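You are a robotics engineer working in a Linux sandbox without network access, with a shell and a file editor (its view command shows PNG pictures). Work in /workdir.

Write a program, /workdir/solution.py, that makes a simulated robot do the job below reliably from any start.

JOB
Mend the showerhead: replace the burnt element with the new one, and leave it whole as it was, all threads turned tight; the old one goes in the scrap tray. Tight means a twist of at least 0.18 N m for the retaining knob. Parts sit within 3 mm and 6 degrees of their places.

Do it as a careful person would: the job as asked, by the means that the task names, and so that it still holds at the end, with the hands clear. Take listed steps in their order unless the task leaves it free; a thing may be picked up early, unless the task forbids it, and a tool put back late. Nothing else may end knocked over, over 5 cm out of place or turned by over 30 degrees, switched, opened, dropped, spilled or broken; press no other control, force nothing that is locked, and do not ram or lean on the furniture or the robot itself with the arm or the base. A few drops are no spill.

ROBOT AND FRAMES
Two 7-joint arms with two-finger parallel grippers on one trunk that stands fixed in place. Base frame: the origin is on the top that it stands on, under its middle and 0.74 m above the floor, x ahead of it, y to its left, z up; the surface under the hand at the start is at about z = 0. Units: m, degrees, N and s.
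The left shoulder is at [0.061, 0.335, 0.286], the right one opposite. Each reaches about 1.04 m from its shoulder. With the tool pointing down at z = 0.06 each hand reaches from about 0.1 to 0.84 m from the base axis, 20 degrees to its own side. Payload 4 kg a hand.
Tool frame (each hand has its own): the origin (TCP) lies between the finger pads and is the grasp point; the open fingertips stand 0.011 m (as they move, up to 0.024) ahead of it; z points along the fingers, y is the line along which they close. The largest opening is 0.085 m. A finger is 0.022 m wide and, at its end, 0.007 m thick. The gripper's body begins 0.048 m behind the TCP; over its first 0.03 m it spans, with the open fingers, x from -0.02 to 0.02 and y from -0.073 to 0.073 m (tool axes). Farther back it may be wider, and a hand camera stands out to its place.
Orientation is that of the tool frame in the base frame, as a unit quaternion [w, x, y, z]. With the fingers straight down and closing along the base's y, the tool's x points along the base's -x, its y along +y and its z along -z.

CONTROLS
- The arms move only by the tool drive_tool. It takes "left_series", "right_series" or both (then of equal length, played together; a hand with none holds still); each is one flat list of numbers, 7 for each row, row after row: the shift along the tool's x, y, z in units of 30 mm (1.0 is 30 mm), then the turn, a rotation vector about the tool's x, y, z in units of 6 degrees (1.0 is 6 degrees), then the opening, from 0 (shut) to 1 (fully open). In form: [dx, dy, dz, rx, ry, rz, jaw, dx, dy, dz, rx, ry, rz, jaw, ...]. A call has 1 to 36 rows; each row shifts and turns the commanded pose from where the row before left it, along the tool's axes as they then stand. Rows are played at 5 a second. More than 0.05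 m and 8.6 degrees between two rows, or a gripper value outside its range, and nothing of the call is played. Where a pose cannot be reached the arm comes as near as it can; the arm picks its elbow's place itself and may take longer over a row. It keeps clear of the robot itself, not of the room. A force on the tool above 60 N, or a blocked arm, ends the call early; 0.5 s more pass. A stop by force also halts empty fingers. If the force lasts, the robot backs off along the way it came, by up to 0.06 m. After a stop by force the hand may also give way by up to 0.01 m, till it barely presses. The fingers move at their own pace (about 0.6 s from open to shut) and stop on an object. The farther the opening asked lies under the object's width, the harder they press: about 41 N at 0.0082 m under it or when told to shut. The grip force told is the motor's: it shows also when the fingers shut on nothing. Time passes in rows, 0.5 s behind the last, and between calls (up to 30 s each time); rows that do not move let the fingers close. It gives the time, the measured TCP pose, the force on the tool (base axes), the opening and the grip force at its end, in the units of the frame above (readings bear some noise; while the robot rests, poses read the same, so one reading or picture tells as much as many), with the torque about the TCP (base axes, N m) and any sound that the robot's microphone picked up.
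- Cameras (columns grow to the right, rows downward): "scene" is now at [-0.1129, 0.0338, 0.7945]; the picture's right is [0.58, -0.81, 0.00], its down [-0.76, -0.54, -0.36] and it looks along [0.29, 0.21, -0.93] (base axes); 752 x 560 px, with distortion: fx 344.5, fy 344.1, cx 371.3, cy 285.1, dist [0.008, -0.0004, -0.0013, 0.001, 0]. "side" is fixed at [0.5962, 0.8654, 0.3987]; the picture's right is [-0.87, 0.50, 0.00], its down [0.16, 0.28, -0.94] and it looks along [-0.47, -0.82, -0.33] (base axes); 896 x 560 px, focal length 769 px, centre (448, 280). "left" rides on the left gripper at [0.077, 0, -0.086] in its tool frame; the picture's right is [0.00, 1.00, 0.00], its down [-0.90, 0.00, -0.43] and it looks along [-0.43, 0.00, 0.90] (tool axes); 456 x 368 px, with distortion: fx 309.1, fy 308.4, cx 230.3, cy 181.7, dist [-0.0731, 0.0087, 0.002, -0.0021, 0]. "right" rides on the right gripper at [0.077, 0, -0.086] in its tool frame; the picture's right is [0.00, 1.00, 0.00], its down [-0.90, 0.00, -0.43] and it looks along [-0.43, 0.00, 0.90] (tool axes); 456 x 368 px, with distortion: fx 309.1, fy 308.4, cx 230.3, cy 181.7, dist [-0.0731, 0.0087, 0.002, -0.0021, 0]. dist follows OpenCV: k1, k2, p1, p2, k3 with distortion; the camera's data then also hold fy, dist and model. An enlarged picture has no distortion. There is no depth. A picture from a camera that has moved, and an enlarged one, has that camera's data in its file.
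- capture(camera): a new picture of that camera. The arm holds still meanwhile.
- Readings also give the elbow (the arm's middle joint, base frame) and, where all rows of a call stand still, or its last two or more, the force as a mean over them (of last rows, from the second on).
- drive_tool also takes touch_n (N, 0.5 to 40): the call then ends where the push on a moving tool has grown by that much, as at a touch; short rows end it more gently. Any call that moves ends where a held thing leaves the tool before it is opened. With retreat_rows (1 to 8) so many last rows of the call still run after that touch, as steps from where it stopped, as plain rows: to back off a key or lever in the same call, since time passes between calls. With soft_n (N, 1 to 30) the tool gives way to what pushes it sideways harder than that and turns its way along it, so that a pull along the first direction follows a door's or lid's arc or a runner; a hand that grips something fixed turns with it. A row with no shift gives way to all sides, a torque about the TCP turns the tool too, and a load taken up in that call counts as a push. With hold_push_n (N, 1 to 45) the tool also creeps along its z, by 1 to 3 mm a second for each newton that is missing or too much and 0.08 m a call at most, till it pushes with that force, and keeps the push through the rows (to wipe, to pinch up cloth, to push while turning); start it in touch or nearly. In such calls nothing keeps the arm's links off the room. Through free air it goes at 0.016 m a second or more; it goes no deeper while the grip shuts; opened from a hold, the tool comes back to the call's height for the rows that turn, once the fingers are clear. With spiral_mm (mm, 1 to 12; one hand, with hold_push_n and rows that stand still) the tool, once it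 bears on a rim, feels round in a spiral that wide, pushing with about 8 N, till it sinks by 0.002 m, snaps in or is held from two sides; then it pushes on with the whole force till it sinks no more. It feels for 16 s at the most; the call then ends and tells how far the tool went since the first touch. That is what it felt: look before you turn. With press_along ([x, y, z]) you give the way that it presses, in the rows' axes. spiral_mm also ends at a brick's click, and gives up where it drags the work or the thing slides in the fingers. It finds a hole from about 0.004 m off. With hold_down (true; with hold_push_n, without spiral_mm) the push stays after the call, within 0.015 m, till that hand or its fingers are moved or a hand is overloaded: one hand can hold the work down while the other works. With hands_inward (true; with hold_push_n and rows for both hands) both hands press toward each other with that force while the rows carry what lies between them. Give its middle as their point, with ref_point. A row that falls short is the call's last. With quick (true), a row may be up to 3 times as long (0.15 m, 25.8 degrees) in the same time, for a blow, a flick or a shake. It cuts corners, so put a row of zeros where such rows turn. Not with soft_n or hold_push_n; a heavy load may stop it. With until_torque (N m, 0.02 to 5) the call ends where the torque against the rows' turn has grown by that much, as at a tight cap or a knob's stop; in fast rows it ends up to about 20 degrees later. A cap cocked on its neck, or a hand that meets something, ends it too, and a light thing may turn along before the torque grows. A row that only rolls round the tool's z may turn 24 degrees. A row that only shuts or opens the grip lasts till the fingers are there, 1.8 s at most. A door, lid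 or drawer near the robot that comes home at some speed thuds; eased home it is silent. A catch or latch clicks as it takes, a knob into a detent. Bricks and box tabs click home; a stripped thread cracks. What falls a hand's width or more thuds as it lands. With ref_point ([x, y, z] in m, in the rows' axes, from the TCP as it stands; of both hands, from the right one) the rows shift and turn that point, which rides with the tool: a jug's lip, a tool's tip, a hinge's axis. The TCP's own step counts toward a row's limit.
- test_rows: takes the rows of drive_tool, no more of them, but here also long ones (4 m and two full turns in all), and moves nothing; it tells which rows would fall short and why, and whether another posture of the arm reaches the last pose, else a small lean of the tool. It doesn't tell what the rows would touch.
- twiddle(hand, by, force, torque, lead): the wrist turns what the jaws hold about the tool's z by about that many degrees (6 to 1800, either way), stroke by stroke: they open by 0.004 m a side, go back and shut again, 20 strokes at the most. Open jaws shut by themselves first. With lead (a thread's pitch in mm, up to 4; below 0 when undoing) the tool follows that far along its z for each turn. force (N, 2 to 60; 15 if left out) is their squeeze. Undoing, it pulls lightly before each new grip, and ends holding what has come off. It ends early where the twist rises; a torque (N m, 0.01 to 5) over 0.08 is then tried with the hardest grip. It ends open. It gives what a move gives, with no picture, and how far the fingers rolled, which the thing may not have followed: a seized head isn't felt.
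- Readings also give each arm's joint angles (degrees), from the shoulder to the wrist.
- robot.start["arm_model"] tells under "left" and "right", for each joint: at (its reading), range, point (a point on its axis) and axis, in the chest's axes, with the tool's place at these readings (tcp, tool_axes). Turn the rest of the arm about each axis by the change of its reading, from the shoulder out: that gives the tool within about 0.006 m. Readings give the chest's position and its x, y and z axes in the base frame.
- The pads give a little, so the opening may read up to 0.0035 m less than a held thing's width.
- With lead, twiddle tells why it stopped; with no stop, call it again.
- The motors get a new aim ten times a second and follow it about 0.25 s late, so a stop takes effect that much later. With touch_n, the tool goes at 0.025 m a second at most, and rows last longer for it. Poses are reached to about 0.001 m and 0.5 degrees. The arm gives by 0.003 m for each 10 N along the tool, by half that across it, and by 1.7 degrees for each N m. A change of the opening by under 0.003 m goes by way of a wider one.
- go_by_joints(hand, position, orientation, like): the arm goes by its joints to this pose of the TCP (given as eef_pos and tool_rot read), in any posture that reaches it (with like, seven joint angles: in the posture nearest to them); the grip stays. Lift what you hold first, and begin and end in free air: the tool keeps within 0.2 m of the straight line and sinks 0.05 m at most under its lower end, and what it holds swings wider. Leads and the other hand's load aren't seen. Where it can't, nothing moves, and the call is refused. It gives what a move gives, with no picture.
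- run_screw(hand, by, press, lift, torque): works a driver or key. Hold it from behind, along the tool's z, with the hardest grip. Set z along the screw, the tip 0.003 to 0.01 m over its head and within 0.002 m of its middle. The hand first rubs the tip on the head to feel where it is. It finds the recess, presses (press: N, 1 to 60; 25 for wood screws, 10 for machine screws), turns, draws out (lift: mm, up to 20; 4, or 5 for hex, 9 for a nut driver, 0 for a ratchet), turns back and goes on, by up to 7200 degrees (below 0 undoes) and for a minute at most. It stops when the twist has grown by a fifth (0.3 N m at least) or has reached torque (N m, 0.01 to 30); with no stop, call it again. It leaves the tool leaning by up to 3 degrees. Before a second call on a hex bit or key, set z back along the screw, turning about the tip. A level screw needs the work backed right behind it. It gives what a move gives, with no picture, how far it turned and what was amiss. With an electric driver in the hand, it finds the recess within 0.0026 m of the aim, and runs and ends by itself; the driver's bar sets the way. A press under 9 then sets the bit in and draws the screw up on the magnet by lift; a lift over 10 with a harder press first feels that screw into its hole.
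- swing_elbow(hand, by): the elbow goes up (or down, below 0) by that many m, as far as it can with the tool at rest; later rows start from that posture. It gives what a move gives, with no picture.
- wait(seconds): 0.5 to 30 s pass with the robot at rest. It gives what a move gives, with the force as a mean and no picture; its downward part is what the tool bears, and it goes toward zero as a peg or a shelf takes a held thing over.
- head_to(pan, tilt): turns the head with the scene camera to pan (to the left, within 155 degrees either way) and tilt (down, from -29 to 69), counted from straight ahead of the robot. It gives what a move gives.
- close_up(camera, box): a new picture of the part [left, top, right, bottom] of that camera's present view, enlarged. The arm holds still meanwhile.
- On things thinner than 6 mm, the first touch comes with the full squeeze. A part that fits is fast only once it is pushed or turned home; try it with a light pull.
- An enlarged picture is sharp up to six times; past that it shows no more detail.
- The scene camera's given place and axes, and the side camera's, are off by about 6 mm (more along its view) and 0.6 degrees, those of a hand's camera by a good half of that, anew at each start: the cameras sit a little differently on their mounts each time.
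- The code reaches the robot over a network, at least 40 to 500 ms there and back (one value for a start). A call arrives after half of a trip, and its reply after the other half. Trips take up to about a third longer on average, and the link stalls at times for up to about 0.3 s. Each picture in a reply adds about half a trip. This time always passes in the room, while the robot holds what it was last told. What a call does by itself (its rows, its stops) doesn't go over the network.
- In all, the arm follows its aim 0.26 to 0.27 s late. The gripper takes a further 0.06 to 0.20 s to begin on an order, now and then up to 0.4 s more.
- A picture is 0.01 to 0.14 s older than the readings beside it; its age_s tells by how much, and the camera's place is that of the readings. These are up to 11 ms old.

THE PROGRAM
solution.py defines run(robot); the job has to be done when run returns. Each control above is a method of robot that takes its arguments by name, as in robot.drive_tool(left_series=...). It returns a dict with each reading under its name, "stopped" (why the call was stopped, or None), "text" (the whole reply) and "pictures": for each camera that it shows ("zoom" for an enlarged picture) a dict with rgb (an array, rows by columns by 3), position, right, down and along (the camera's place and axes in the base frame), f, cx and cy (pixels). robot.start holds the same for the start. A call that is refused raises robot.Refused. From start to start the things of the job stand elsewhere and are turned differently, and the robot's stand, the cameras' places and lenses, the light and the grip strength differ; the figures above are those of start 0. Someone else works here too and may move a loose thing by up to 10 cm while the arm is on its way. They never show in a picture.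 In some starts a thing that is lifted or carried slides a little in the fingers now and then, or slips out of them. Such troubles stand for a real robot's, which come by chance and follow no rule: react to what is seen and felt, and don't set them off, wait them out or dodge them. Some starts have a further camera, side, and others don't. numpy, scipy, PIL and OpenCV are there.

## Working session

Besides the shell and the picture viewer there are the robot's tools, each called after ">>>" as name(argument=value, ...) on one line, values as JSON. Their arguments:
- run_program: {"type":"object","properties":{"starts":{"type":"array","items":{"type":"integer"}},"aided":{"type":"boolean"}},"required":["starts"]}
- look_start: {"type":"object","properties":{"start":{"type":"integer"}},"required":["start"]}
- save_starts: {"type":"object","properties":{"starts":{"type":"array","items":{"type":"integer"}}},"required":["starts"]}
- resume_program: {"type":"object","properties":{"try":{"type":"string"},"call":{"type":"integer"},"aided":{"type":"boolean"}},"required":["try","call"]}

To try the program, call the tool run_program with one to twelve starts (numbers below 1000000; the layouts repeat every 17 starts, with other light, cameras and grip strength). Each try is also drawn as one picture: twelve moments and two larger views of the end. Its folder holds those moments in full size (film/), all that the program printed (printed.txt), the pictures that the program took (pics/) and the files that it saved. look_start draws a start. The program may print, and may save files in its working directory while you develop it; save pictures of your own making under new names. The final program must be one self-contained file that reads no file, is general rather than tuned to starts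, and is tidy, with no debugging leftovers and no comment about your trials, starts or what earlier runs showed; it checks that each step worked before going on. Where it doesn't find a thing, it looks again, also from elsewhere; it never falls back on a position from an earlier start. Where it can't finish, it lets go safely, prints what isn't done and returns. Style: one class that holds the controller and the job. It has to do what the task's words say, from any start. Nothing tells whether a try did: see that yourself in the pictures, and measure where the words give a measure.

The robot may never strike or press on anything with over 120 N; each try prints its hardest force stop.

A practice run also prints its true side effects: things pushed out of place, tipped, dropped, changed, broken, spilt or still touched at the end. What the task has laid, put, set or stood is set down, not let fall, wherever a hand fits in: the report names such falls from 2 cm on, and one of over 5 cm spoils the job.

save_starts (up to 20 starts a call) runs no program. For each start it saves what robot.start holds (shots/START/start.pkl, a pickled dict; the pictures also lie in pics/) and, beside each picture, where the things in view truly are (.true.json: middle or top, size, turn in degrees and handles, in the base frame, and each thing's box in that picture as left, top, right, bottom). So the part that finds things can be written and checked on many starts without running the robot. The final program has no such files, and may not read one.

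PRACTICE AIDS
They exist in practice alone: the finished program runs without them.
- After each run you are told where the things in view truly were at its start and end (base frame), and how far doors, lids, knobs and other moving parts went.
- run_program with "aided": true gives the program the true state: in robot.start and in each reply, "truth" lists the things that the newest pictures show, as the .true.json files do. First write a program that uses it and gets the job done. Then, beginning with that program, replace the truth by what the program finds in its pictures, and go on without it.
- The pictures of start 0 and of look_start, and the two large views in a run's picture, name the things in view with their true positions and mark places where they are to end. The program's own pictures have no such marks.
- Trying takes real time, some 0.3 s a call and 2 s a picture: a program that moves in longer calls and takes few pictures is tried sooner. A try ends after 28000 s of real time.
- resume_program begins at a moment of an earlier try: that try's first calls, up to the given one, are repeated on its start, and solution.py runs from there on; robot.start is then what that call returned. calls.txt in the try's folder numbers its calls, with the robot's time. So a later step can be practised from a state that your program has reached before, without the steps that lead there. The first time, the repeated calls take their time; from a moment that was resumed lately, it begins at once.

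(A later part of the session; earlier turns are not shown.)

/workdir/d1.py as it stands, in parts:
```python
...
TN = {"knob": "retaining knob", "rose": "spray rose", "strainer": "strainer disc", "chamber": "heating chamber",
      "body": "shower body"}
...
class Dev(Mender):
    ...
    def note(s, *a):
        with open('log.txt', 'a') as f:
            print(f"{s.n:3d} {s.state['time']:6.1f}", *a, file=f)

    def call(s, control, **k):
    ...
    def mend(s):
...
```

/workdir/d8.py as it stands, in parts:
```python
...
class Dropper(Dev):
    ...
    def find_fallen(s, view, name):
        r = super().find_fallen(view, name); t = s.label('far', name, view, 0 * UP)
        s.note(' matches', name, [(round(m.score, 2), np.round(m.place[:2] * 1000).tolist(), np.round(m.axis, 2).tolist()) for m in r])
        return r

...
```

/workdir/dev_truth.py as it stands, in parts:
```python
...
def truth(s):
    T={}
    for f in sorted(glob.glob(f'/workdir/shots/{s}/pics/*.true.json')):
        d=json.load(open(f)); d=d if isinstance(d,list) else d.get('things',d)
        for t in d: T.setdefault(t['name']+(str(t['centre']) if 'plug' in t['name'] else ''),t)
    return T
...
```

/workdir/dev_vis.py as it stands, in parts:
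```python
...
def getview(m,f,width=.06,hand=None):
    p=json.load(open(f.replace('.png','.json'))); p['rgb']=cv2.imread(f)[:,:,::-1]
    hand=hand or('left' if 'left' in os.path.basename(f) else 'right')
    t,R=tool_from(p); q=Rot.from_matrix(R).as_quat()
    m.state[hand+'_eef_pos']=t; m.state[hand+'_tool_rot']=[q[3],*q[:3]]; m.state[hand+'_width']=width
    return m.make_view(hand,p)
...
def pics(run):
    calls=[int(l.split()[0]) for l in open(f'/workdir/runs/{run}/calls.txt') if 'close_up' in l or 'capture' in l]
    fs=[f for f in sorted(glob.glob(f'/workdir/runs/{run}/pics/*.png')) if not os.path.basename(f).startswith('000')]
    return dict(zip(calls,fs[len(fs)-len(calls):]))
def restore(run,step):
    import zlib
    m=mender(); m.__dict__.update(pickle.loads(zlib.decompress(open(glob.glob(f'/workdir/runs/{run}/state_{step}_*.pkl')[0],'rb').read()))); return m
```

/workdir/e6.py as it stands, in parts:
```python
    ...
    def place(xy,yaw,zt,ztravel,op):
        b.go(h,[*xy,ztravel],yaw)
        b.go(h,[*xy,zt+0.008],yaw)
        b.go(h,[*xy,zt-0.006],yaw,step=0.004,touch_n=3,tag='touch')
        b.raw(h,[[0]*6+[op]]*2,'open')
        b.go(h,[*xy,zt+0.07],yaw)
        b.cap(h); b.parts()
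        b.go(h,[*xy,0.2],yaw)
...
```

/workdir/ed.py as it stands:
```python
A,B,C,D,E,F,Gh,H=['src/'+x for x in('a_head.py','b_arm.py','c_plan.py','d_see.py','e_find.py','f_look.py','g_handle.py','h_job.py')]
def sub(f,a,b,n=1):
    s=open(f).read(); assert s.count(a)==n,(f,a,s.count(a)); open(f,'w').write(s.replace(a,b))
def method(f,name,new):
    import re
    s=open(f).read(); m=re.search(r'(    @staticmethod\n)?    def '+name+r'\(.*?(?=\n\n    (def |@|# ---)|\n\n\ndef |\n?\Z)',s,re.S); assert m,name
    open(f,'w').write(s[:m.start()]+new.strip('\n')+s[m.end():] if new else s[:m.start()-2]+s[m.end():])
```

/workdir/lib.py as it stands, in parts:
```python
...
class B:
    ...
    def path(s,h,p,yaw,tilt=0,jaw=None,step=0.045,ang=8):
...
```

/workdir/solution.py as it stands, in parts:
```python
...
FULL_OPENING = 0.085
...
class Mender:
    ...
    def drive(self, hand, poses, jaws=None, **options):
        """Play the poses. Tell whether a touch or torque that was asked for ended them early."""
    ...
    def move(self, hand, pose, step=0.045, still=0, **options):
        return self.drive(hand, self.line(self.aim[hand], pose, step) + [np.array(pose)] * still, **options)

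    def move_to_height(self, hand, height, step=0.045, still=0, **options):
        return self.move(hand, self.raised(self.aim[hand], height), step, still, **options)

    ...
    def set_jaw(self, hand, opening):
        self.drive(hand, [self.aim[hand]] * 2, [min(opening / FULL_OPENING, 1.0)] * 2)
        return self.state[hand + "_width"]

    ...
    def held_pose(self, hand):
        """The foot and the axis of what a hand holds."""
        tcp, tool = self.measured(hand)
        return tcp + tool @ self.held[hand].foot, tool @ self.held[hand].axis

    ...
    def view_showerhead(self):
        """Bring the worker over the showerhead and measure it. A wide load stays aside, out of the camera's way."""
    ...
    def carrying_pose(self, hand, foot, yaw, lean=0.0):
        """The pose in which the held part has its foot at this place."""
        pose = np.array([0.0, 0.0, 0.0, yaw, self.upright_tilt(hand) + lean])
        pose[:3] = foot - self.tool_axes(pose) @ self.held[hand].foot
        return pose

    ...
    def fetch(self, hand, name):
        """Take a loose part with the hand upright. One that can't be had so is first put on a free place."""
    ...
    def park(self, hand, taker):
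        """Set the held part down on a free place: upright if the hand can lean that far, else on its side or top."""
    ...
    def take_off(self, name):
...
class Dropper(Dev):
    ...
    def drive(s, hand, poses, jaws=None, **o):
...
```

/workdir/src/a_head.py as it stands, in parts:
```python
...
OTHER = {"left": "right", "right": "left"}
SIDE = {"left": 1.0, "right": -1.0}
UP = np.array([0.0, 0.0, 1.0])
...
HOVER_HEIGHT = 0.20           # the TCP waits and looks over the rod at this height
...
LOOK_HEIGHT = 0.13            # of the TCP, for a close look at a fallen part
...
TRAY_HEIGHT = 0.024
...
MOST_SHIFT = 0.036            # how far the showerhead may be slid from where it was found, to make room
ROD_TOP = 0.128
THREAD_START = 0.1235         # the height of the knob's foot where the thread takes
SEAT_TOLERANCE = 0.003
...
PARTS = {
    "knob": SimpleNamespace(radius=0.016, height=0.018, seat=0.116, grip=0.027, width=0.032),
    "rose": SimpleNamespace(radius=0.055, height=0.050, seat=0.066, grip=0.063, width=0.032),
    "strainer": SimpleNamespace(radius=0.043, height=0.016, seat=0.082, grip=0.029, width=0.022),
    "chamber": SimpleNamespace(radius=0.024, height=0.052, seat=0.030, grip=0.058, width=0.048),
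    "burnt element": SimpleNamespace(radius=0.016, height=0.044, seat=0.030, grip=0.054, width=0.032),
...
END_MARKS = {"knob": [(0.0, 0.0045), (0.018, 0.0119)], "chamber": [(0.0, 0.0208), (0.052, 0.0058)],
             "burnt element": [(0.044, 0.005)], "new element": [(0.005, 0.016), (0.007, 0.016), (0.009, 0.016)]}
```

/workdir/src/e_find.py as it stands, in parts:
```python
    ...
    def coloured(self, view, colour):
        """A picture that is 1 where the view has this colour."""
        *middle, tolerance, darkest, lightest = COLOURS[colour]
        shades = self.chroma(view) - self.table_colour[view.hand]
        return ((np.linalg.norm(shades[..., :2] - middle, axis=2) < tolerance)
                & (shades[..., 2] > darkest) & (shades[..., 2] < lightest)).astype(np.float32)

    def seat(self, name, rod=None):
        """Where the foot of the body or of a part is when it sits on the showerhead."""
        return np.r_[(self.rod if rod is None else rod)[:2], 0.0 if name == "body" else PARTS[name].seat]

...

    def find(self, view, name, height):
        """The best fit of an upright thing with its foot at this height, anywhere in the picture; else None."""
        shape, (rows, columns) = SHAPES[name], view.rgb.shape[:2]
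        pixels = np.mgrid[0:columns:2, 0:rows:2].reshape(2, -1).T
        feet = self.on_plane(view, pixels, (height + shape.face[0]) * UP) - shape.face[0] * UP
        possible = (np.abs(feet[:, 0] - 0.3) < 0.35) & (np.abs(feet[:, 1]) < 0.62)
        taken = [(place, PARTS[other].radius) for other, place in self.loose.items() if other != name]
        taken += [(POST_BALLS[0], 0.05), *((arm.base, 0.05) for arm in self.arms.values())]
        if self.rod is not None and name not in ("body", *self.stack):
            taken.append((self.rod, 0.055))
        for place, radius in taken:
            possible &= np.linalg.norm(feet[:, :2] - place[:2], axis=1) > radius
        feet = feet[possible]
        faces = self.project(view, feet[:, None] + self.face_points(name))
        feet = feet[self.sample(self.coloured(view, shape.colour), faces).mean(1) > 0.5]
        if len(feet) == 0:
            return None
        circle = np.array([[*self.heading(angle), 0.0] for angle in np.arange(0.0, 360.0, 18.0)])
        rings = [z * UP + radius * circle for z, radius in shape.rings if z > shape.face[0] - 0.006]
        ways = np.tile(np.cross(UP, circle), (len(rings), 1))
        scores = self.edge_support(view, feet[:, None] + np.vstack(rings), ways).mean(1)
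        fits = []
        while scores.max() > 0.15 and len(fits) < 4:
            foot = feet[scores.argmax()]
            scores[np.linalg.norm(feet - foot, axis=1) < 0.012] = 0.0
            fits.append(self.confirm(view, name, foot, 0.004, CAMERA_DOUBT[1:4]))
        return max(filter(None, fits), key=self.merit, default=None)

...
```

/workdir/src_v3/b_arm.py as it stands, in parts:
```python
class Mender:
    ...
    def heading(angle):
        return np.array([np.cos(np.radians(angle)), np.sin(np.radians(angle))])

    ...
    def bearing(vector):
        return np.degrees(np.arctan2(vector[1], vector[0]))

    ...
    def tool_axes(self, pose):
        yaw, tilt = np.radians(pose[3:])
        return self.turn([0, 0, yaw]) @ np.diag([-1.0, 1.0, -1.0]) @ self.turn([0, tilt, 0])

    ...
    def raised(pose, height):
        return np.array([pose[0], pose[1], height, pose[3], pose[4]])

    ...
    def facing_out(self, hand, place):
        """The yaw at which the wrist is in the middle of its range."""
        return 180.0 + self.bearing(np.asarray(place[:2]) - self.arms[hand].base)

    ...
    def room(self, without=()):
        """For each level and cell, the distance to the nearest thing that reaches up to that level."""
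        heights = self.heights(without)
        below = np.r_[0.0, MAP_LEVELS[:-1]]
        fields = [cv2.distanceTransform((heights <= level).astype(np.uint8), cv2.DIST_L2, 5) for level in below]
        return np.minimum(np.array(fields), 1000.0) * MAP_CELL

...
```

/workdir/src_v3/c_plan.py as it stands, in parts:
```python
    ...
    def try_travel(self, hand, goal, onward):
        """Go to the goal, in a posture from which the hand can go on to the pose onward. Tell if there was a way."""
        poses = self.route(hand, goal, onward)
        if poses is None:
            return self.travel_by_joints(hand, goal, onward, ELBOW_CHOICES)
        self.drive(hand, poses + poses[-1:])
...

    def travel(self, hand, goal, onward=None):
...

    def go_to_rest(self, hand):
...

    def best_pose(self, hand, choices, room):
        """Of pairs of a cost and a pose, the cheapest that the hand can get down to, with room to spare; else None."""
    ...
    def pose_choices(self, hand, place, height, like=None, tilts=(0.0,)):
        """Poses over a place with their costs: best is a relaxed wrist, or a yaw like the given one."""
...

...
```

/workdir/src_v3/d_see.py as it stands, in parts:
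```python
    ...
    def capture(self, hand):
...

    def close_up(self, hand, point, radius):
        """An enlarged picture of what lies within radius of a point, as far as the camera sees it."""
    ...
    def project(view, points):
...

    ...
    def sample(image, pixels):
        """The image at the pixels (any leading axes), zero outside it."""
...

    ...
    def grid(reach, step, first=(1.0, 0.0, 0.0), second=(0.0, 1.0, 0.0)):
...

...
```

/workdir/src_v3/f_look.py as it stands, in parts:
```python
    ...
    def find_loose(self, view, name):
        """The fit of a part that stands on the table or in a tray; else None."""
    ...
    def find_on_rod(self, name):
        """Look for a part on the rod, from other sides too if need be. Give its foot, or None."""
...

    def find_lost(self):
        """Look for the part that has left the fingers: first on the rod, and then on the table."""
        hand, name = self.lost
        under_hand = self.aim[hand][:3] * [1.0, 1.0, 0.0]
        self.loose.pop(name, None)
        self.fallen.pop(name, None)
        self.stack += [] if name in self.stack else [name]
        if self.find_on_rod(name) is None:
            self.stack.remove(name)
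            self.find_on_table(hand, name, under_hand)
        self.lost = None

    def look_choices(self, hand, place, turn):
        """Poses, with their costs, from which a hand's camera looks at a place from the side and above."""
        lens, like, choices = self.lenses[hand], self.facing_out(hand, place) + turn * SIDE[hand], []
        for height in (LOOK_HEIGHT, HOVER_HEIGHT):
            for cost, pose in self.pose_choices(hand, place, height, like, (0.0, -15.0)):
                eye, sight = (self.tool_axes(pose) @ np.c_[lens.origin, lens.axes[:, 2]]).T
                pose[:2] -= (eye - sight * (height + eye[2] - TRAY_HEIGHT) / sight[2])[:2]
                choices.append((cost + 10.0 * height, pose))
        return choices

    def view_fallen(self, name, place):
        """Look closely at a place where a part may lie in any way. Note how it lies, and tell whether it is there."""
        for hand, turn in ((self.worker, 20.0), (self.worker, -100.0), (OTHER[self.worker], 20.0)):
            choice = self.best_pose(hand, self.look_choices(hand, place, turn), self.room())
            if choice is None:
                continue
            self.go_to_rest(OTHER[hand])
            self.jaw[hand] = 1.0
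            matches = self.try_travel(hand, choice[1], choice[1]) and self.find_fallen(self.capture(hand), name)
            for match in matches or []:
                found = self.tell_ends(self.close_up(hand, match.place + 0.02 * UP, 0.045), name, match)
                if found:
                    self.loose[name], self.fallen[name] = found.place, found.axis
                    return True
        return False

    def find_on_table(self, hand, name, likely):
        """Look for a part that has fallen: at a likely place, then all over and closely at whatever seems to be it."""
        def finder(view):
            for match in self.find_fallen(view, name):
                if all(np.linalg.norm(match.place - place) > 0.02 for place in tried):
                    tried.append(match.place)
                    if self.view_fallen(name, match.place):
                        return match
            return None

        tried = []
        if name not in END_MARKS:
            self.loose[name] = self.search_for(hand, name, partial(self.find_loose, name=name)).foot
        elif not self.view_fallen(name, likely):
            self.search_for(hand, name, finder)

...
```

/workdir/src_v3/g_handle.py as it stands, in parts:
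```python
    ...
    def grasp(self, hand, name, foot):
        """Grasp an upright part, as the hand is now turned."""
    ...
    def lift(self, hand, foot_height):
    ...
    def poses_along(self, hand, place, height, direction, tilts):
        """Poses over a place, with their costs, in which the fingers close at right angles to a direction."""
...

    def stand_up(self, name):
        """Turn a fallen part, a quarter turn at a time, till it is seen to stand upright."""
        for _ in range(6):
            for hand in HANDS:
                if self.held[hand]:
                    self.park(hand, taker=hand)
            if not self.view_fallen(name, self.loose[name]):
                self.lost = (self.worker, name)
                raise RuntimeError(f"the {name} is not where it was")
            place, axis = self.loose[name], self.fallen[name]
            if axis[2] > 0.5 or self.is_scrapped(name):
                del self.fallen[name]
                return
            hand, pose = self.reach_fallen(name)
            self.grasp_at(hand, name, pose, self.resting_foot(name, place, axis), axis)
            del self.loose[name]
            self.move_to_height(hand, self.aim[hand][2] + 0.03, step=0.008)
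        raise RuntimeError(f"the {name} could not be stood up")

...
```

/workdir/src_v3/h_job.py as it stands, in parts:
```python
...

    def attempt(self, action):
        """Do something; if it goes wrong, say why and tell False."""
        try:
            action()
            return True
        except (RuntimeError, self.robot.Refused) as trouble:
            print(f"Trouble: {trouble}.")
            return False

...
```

```bash
cd /workdir && sed -n 1,110p src/d_see.py; cat sim3.py | head -70
```

```text
    # ------------------------------------------------------------------ pictures

    def read_lens(self, hand):
        """Where a hand's camera sits in the tool frame, and the size of its pictures."""
        picture = self.robot.start["pictures"][hand]
        tcp, tool = self.measured(hand)
        return SimpleNamespace(
            origin=tool.T @ (np.array(picture["position"]) - tcp), focal=picture["f"],
            axes=tool.T @ np.c_[picture["right"], picture["down"], picture["along"]],
            centre=np.array([picture["cx"], picture["cy"]]), size=np.array(picture["rgb"].shape[1::-1], float))

    def make_view(self, hand, picture):
        """A picture without distortion. Its camera's place follows from the tool's reading and the calibration."""
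        lens, (tcp, tool) = self.lenses[hand], self.measured(hand)
        focal = np.array([picture["f"], picture.get("fy", picture["f"])], float)
        centre = np.array([picture["cx"], picture["cy"]], float)
        rgb = np.ascontiguousarray(picture["rgb"]).astype(np.float32)
        if picture.get("dist") is not None:
            matrix = np.array([[focal[0], 0, centre[0]], [0, focal[1], centre[1]], [0, 0, 1]])
            maps = cv2.initUndistortRectifyMap(matrix, np.array(picture["dist"], float), None, matrix,
                                               rgb.shape[1::-1], cv2.CV_32FC1)
            rgb = cv2.remap(rgb, *maps, cv2.INTER_LINEAR, borderMode=cv2.BORDER_REPLICATE)
        log = np.log(cv2.GaussianBlur(rgb, (0, 0), 0.7) + 12.0)
        across, along = cv2.Sobel(log, -1, 1, 0) / 8.0, cv2.Sobel(log, -1, 0, 1) / 8.0
        tensor = np.dstack([(across ** 2 - along ** 2).sum(2), (2 * across * along).sum(2),
                            (across ** 2 + along ** 2).sum(2)])
        tensor = cv2.GaussianBlur(tensor, (0, 0), 1.0)
        view = SimpleNamespace(
            hand=hand, rgb=rgb, log=log, focal=focal, centre=centre, edges=tensor[..., :2] / (tensor[..., 2:] + 6e-4),
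            given=(tcp + tool @ lens.origin, tool @ lens.axes), tool=(tcp, tool), width=self.state[hand + "_width"])
        self.remount(view, self.mount.get(hand, np.zeros(6)))
        return view

    def remount(self, view, mount):
        origin, axes = view.given
        view.origin, view.axes = origin + axes @ mount[:3], axes @ self.turn(mount[3:])

    def capture(self, hand):
        return self.make_view(hand, self.call("capture", camera=hand)["pictures"][hand])

    def close_up(self, hand, point, radius):
        """An enlarged picture of what lies within radius of a point, as far as the camera sees it."""
        lens = self.lenses[hand]
        tcp, tool = self.measured(hand)
        local = lens.axes.T @ (tool.T @ (point - tcp) - lens.origin)
        half = lens.size * np.clip(lens.focal * radius / local[2] / lens.size[1], 0.12, 0.5)
        middle = np.clip(lens.centre + lens.focal * local[:2] / local[2], half, lens.size - half)
        box = [int(round(value)) for value in (*(middle - half), *(middle + half))]
        return self.make_view(hand, self.call("close_up", camera=hand, box=box)["pictures"]["zoom"])

    @staticmethod
    def project(view, points):
        local = (points - view.origin) @ view.axes
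        return view.centre + view.focal * local[..., :2] / np.maximum(local[..., 2:], 1e-3)

    @staticmethod
    def on_plane(view, pixels, point, normal=UP):
        rays = np.c_[(pixels - view.centre) / view.focal, np.ones(len(pixels))] @ view.axes.T
        return view.origin + rays * (((point - view.origin) @ normal) / (rays @ normal))[:, None]

    @staticmethod
    def sample(image, pixels):
        """The image at the pixels (any leading axes), zero outside it."""
        flat = pixels.reshape(-1, 2).astype(np.float32)
        grid = np.resize(flat, (len(flat) // 1024 + 1, 1024, 2))
        values = cv2.remap(image, grid, None, cv2.INTER_LINEAR, borderValue=0)
        return values.reshape(-1, *image.shape[2:])[:len(flat)].reshape(*pixels.shape[:-1], *image.shape[2:])

    @staticmethod
    def in_picture(view, pixels):
        return np.all((pixels > 2.0) & (pixels < np.array(view.rgb.shape[1::-1]) - 3.0), axis=-1)

    # -------------------------------------------------------- outlines of things

    @staticmethod
    def across(axis):
        first = np.cross(axis, [0.0, 1.0, 0.0] if abs(axis[1]) < 0.9 else [1.0, 0.0, 0.0])
        first /= np.linalg.norm(first)
        return first, np.cross(axis, first)

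    @staticmethod
    def solids(name, foot, axis=UP):
        """The cylinders (foot, axis, length, radius) of a thing, which hide what lies behind them."""
        return [(foot + low * axis, axis, high - low, min(r_low, r_high))
                for low, r_low, high, r_high in SHAPES[name].sections]

    @staticmethod
    def fingers(view):
        tcp, tool = view.tool
        return [(tcp + tool @ [x, side * (view.width / 2 + y), z], tool[:, 2], TIP_AHEAD - z - short, radius)
                for side in (1, -1)
                for x, y, z, short, radius in ((0.0065, 0.004, -0.02, 0.0, 0.006), (-0.0065, 0.004, -0.02, 0.0, 0.006),
                                               (0.0, 0.005, -0.02, 0.0, 0.006), (0.0, 0.016, -0.07, 0.02, 0.016))]

    def visible(self, view, points, solids):
        shown = self.in_picture(view, self.project(view, points))
        rays = view.origin - points
        for foot, axis, length, radius in solids:
            height, rise = (points - foot) @ axis, rays @ axis + 1e-9
            offset, drift = points - foot - np.outer(height, axis), rays - np.outer(rise, axis)
            a, b = (drift ** 2).sum(1) + 1e-12, (offset * drift).sum(1)
            root = np.sqrt(np.maximum(b ** 2 - a * ((offset ** 2).sum(1) - (radius - 0.0004) ** 2), 0.0))
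            ends = np.sort([(0.0004 - height) / rise, (length - 0.0004 - height) / rise], axis=0)
            enter = np.maximum(np.maximum((-b - root) / a, ends[0]), 0.0)
            shown &= enter >= np.minimum((-b + root) / a, ends[1])
        return shown

    def outline(self, view, name, foot, axis, hiders=(), rings=None):
        """Points on the visible edges of a thing, or on these rings alone, and the ways that the edges run there."""
# dev: mock flow with one part toppled
from sim2 import *
class W3(World):
    def row(s,h,row,kw):
        H=s.hold[h]; p,R=s.cmd[h]; m=s.m; n=s.victim
        if n and row[6]<=0 and H is None and n in s.axis:
            mid=s.part[n]+PARTS[n].height/2*s.axis[n]
            k=abs(R[:,1]@s.axis[n])
            if np.linalg.norm(p-mid)<.036 and (k<.1 or k>.99):
                s.hold[h]=(n,R.T@(s.part[n]-p)); s.ax=R.T@s.axis[n]; s.w[h]=PARTS[n].width if k<.5 else PARTS[n].height; return
        if H and H[0]==n and n in s.axis:
            if row[6]>0:
                s.hold[h]=None; s.w[h]=row[6]*.085; s.moves+=[round(s.axis[n][2])]
                if s.axis[n][2]>.9: del s.axis[n]; s.part[n][2]=0
                return
            f=p+R@H[1]; a=R@s.ax; low=(f+PARTS[n].height/2*a)[2]-m.half_height(n,a); s.axis[n]=a; s.part[n]=f
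            if low<-.0005 and 'touch_n' in kw: s.cmd[h]=(p-low*UP,R); s.part[n]=f-low*UP; return 'touch, as asked'
            return
        return super().row(h,row,kw)
class S3(Stub):
    def find_fallen(s,v,name):
        w=s.robot; a=w.axis.get(name,UP); mid=w.part[name]+PARTS[name].height/2*a
        if not s.visible(v,mid[None],[*s.fingers(v),*s.hiders(v.hand,name,None)])[0]: return []
        return [NS(score=.9,place=np.r_[mid[:2],0.002],axis=a if abs(a[2])<.5 else np.sign(a[2])*UP)]
    def tell_ends(s,v,name,match): return match
def trial(seed):
    rng=np.random.default_rng(seed); n=int(rng.integers(101,122))
    w=W3(n%17); m=S3(w); m.log=[]; w.m=m; w.gap=(1,); M=pickle.load(open(f'v/map{n}.pkl','rb')); w.axis={}; w.victim=None; w.moves=[]
    m.MAP=M; m.TR=M['tray']; w.setup(M['rod'].copy(),M['pipe'],M['loose']['new element'].copy())
    name=str(rng.choice(['new element','new element','chamber','knob'])); out=io.StringIO(); t0=time.time()
    with contextlib.redirect_stdout(out):
        for k,(_,a) in enumerate(m.steps()[:6]): m.do_step(a)
        for _ in range(200):
            d=rng.uniform(0,.08)*m.heading(rng.uniform(0,360)); p=w.part[name][:2]+d
            if free(m,w,name,p) or (m.depth(m.in_tray)[m.map_cells(p)]>.02): break
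        a=-UP if rng.random()<.25 else np.r_[m.heading(rng.uniform(0,360)),0]
        w.victim=name; w.axis[name]=a; w.part[name]=m.resting_foot(name,np.r_[p,0],a); m.loose[name]=np.r_[p,0]; m.fallen[name]=a; t=w.t; t1=time.time()
        try: ok=m.do_step(lambda:m.fetch(m.worker,name))
        except Exception as e:
            import traceback; ok=False; out.write('CRASH '+traceback.format_exc()[-400:])
    print(seed,'map',n,name,p.round(3),round(m.bearing(a)),a[2],m.worker,'OK' if ok else 'FAIL',w.moves,round(w.t-t),'s cpu',round(time.time()-t1),w.gap[0],*sorted(set(out.getvalue().strip().split('\n'))),flush=True)
    return m,w
if __name__=='__main__':
    for s in sys.argv[1:]: trial(int(s))
```

```bash
cd /workdir && grep -n "def grid" -A8 src/d_see.py && cat > e22.py <<'EOF'
from ed import *
sub(A, "ROD_TOP = 0.128\n", "ROSE_FACE = 0.104\nROD_TOP = 0.128\n")
sub(E, """            possible &= np.linalg.norm(feet[:, :2] - place[:2], axis=1) > radius
""", """            possible &= np.linalg.norm(feet[:, :2] - place[:2], axis=1) > radius + shape.rings[0][1] - 0.01
""")
sub(E, '''    def find(self, view, name, height):''', '''    def knob_on_rose(self, view):
        """Where the knob rests on the face of the rose, beside the rod; None if it is not there."""
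        offsets = self.grid(0.058, 0.002)
        feet = np.r_[self.rod, ROSE_FACE] + offsets[np.linalg.norm(offsets, axis=1) < 0.058]
        blue = cv2.erode(self.coloured(view, "blue"), np.ones((5, 5)))
        feet = feet[self.sample(blue, self.project(view, feet + 0.011 * UP)) > 0.5]
        return feet.mean(0) if len(feet) > 80 else None

    def find(self, view, name, height):''')
method(F, 'find_lost', '''
    def find_lost(self):
        """Look for the part that has left the fingers: first on the showerhead, and then on the table."""
        hand, name = self.lost
        under_hand = self.aim[hand][:3] * [1.0, 1.0, 0.0]
        self.loose.pop(name, None)
        self.fallen.pop(name, None)
        self.stack += [] if name in self.stack else [name]
        if self.find_on_rod(name) is None:
            self.stack.remove(name)
            if name != "knob" or not self.take_from_rose():
                self.find_on_table(hand, name, under_hand)
        self.lost = None
''')
method(F, 'look_choices', '''
    def look_at(self, hand, place, turn):
        """Bring a hand to where its camera looks at a place from the side and above. Tell whether it got there."""
        lens, like, choices = self.lenses[hand], self.facing_out(hand, place) + turn * SIDE[hand], []
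        for height in (LOOK_HEIGHT, HOVER_HEIGHT):
            for cost, pose in self.pose_choices(hand, place, height, like, (0.0, -15.0)):
                eye, sight = (self.tool_axes(pose) @ np.c_[lens.origin, lens.axes[:, 2]]).T
                pose[:2] -= (eye - sight * (height + eye[2] - TRAY_HEIGHT) / sight[2])[:2]
                choices.append((cost + 10.0 * height, pose))
        choice = self.best_pose(hand, choices, self.room())
        if choice is None:
            return False
        self.go_to_rest(OTHER[hand])
        self.jaw[hand] = 1.0
        return self.try_travel(hand, choice[1], choice[1])
''')
sub(F, """            choice = self.best_pose(hand, self.look_choices(hand, place, turn), self.room())
            if choice is None:
                continue
            self.go_to_rest(OTHER[hand])
            self.jaw[hand] = 1.0
            matches = self.try_travel(hand, choice[1], choice[1]) and self.find_fallen(self.capture(hand), name)
            for match in matches or []:
""", """            for match in self.find_fallen(self.capture(hand), name) if self.look_at(hand, place, turn) else []:
""")
sub(F, """        if name not in END_MARKS:
            self.loose""", """        if name not in END_MARKS:
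            self.look_at(hand, likely, 20.0)
            self.loose""")
sub(Gh, '''    def stand_up(self, name):''', '''    def take_from_rose(self):
        """Take the knob if it has fallen on the rose, with the fingers closing past the rod. Tell if it was there."""
        hand = self.worker
        for _ in range(2):
            foot = self.knob_on_rose(self.close_up(hand, self.seat("knob"), 0.07))
            if foot is None:
                return False
            outward = self.heading(self.bearing(foot[:2] - self.rod))
            choices = self.poses_along(hand, foot, foot[2] + PARTS["knob"].grip, outward, (0.0,))
            found = self.best_pose(hand, choices, self.room(["showerhead"]))
            if found is None:
                raise RuntimeError(f"the {hand} hand can not get at the knob on the rose")
            self.travel(hand, self.raised(found[1], HOVER_HEIGHT), found[1])
        self.grasp(hand, "knob", foot)
        self.fallen["knob"] = UP
        self.lift(hand, ROD_TOP + 0.008)
        return True

    def stand_up(self, name):''')
sub(H, """        except (RuntimeError, self.robot.Refused) as trouble:""", """        except Exception as trouble:""")
EOF
python e22.py && grep -n "look_choices" *.py src/*.py | grep -v -E "^(final|solution|e[0-9])"; cat src/*.py > /tmp/sol.py; cat lint.py | head -30
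```

```text
230:    def grid(reach, step, first=(1.0, 0.0, 0.0), second=(0.0, 1.0, 0.0)):
231-        marks = np.arange(-reach, reach + step / 2, step)
232-        return np.array([a * np.array(first) + b * np.array(second) for a in marks for b in marks])
233-
234-    def fit_standing(self, view, name, foot, reach, hiders, rises):
235-        """Find an upright thing within reach of a place, or of those that lie this much higher on the line of sight."""
236-        sight = foot + SHAPES[name].face[0] * UP - view.origin
237-        shifts = self.grid(reach, max(1.6 * np.linalg.norm(sight) / view.focal[0], reach / 30.0))
238-        freedom = np.eye(3, 6) * [[0.01], [0.01], [0.003 if len(rises) > 1 else 0.0003]]
import ast,re,glob,collections
src=''.join(open(f).read() for f in sorted(glob.glob('src/*.py'))); t=ast.parse(src)
words=collections.Counter(re.findall(r'\w+',src))
for n in ast.walk(t):
    if isinstance(n,ast.FunctionDef):
        if words[n.name]<2 and n.name not in('run','__init__'): print('unused def',n.name)
        loads={x.id for x in ast.walk(n) if isinstance(x,ast.Name) and isinstance(x.ctx,ast.Load)}
        for x in ast.walk(n):
            if isinstance(x,ast.Name) and isinstance(x.ctx,ast.Store) and x.id not in loads and x.id!='_': print('unused local',n.name,x.id)
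        for a in n.args.args:
            if a.arg not in loads: print('unused arg',n.name,a.arg)
for n in t.body:
    if isinstance(n,ast.Assign) and words[n.targets[0].id]<2: print('unused const',n.targets[0].id)
    if isinstance(n,(ast.Import,ast.ImportFrom)):
        for a in n.names:
            if words[a.asname or a.name]<2: print('unused import',a.name)
L=src.split('\n')
for i,l in enumerate(L):
    if len(l)>120: print('long',i+1,len(l))
    if re.match(r'    (def |@|# ---)',l) and L[i-1].strip() and not L[i-1].strip().startswith('@'): print('no blank before',i+1,l)
print(len(L),'lines')
```

```bash
cd /workdir && python - <<'EOF'
from ed import *
sub(F, """            for match in self.find_fallen(self.capture(hand), name) if self.look_at(hand, place, turn) else []:
""", """            if not self.look_at(hand, place, turn):
                continue
            for match in self.find_fallen(self.capture(hand), name):
""")
EOF
python lint.py; cat dev_vis.py
```

```text
unused arg attempt self
2169 lines
import pickle,json,numpy as np,cv2,glob,os
from types import SimpleNamespace as NS
from scipy.spatial.transform import Rotation as Rot
np.set_printoptions(precision=4,suppress=True,linewidth=170,legacy='1.25')
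def source(): return ''.join(open(f).read() for f in sorted(glob.glob('/workdir/src/*.py')))
G={}; exec(compile(source(),'src','exec'),G)
ST=pickle.load(open('/workdir/shots/3/start.pkl','rb'))
def mender(st=ST): return G['Mender'](NS(start=st))
def tool_from(p):
    A=np.c_[p['right'],p['down'],p['along']]; c,s=np.cos(np.radians(25.6)),np.sin(np.radians(25.6))
    L=np.array([[0,1,0],[-c,0,-s],[-s,0,c]]).T
    R=A@L.T; return np.array(p['position'])-R@[.077,0,-.086],R
def getview(m,f,width=.06,hand=None):
    p=json.load(open(f.replace('.png','.json'))); p['rgb']=cv2.imread(f)[:,:,::-1]
    hand=hand or('left' if 'left' in os.path.basename(f) else 'right')
    t,R=tool_from(p); q=Rot.from_matrix(R).as_quat()
    m.state[hand+'_eef_pos']=t; m.state[hand+'_tool_rot']=[q[3],*q[:3]]; m.state[hand+'_width']=width
    return m.make_view(hand,p)
def draw(m,v,items,scale=1):
    im=np.ascontiguousarray(v.rgb[:,:,::-1]).astype(np.uint8); im=cv2.resize(im,None,fx=scale,fy=scale,interpolation=cv2.INTER_CUBIC)
    for name,foot,axis,hid in items:
        pts,w=m.outline(v,name,foot,axis,hid)
        if len(pts)==0: continue
        s=m.edge_support(v,pts,w)
        for p,k in zip(m.project(v,pts),s): cv2.circle(im,tuple(int(x) for x in ((p+.5)*scale-.5)*8),9,(0,255,0) if k>.4 else (0,0,255),-1,cv2.LINE_AA,3)
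    return im
def pics(run):
    calls=[int(l.split()[0]) for l in open(f'/workdir/runs/{run}/calls.txt') if 'close_up' in l or 'capture' in l]
    fs=[f for f in sorted(glob.glob(f'/workdir/runs/{run}/pics/*.png')) if not os.path.basename(f).startswith('000')]
    return dict(zip(calls,fs[len(fs)-len(calls):]))
def restore(run,step):
    import zlib
    m=mender(); m.__dict__.update(pickle.loads(zlib.decompress(open(glob.glob(f'/workdir/runs/{run}/state_{step}_*.pkl')[0],'rb').read()))); return m
```

```bash
cd /workdir && python - <<'EOF'
from ed import *
sub(H, "    def attempt(self, action):", "    @staticmethod\n    def attempt(action):")
EOF
python lint.py; cat > t45.py <<'EOF'
from dev_vis import *
m=restore('035_start224',8); v=getview(m,'runs/035_start224/pics/463_right.png',.037,'right'); del m.loose['strainer']; print(m.find_loose(v,'strainer'))
m=restore('035_start230',8); v=getview(m,'runs/035_start230/pics/454_right.png',.037,'right'); del m.loose['strainer']; print(m.find_loose(v,'strainer'))
m=restore('035_start229',2)
for n in ('136','140','145','137'):
    v=getview(m,f'runs/035_start229/pics/{n}_zoom.png',.047,'right'); print(n,m.knob_on_rose(v))
# false positives: pictures of the bare rose
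import re
for d in sorted(glob.glob('runs/03[45]_*')):
    run=os.path.basename(d)
    if run=='035_start229': continue
    m=restore(run,2); P=pics(run); c=int(glob.glob(d+'/state_2_*')[0].split('_')[-1][:-4])
    tm={int(l.split()[0]):float(l.split()[1]) for l in open(d+'/calls.txt')}
    t=float(next(l for l in open(d+'/log.txt') if 'STEP 2' in l).split()[1])
    k=min(k for k in P if tm[k]>t+.1); v=getview(m,P[k],.047,m.worker)
    off=m.grid(.058,.002); f=np.r_[m.rod,.104]+off[np.linalg.norm(off,axis=1)<.058]
    print(run,os.path.basename(P[k]),m.knob_on_rose(v),(m.sample(cv2.erode(m.coloured(v,'blue'),np.ones((5,5))),m.project(v,f+[0,0,.011]))>.5).sum())
EOF
python t45.py
```

```text
2170 lines
None
None
136 [0.2069 0.0053 0.104 ]
140 [ 0.2067 -0.0013  0.104 ]
145 [ 0.2042 -0.0005  0.104 ]
137 [0.2063 0.0048 0.104 ]
034_start130 134_zoom.png None 0
034_start138 133_zoom.png None 0
034_start139 137_zoom.png None 0
034_start140 137_zoom.png None 0
034_start141 148_zoom.png None 0
034_start142 136_zoom.png None 0
034_start143 134_zoom.png None 0
034_start144 132_zoom.png None 0
034_start145 136_zoom.png None 0
034_start146 134_zoom.png None 0
034_start147 134_zoom.png None 0
034_start148 135_zoom.png None 0
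035_start224 181_zoom.png None 0
035_start225 181_zoom.png None 0
035_start226 186_zoom.png None 0
035_start227 182_zoom.png None 0
035_start228 179_zoom.png None 0
035_start230 180_zoom.png None 0
035_start231 180_zoom.png None 0
035_start232 179_zoom.png None 0
035_start233 182_zoom.png None 0
035_start234 188_zoom.png None 0
035_start235 191_zoom.png None 0
```

```bash
cd /workdir && cat > d9.py <<'EOF'


# ---------------------------------------------------------------- knob falls on the rose; covers fall on the table (practice only)
STOP = 7
TRIES = 3


class Dropper(Dev):
    rng = None
    def random(s):
        if s.rng is None: s.rng = np.random.default_rng(int(s.robot.start['pictures']['left']['rgb'].sum()))
        return s.rng

    def drop(s, hand):
        held = s.held[hand]; p = s.aim[hand]; foot = s.held_pose(hand)[0]; s.held[hand] = None
        d = np.r_[s.random().normal(0, .002, 2), .004, 0, 0]
        s.drive(hand, [p + k * d for k in range(4)], [(held.width + .010) / FULL_OPENING] * 4)
        s.call('wait', seconds=1.5); s.set_jaw(hand, 0.); T = {}
        for cam in ('scene', hand): s.call('capture', camera=cam); T.update(s.truth)
        t = T.get(TN.get(held.name, held.name)); s.held[hand] = held
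        s.note('DROP', held.name, 'step', s.step, 'from', foot * 1000, 'rod', s.rod * 1000, t and (t['centre'], t['tilt']))
        s.dropped = s.step
        raise RuntimeError('dropped')

    def knob_on_rose(s, view):
        r = super().knob_on_rose(view); t = s.truth.get('retaining knob')
        s.note(' ONROSE', r if r is None else r * 1000, t and (t['centre'], t['tilt'])); return r

    def grasp_at(s, hand, name, pose, *a):
        super().grasp_at(hand, name, pose, *a); s.note(' graspat', hand, name, s.aim[hand] * [1000, 1000, 1000, 1, 1], s.state[hand + '_width'], s.state[hand + '_force'])

    def tell_ends(s, view, name, match):
        r = super().tell_ends(view, name, match); t = s.truth.get(TN.get(name, name))
        s.note(' ends', name, r and np.round(r.axis, 2).tolist(), r and t and (r.place - t['centre'])[:2] * 1000, t and t['tilt']); return r

    dropped = None
    def drop_knob(s):
        if s.dropped == s.step: return
        hand = s.worker; s.fetch(hand, 'knob'); s.view_showerhead(); r = s.random()
        place = s.rod + r.uniform(.010, .036) * s.heading(r.uniform(0, 360))
        s.move(hand, s.carrying_pose(hand, np.r_[place, .15], s.aim[hand][3]))
        s.move_to_height(hand, s.aim[hand][2] - r.uniform(0, .018)); s.drop(hand)

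    def drop_cover(s, name):
        if s.dropped == s.step: return
        hand = s.worker; s.take_off(name); s.fetch(hand, name)
        s.move_to_height(hand, s.aim[hand][2] + s.random().uniform(.02, .08)); s.drop(hand)

    def again(s, name):
        s.fetch(s.worker, name); s.move_to_height(s.worker, .2); s.park(s.worker, taker=s.worker)

    def steps(s):
        return super().steps()[:2] + [('knob', s.drop_knob)] * 3 + [(n, partial(s.drop_cover, n)) for n in ('rose', 'strainer')] + [('end', None)]

    def do_step(s, action):
        if super().do_step(action):
            if s.step >= 5: s.note('FOUND', {k: v * 1000 for k, v in s.loose.items()})
            return True
        s.note('GAVEUP', s.lost, s.fallen); return False


def run(robot):
    s = Dropper(robot)
    try:
        s.mend()
    except Exception:
        s.note('CRASH', traceback.format_exc()); print('CRASH', traceback.format_exc()[-300:])
EOF
cat src/*.py d1.py d9.py > solution.py; python -c "import ast;ast.parse(open('solution.py').read())"
```

```text
(no output)
```

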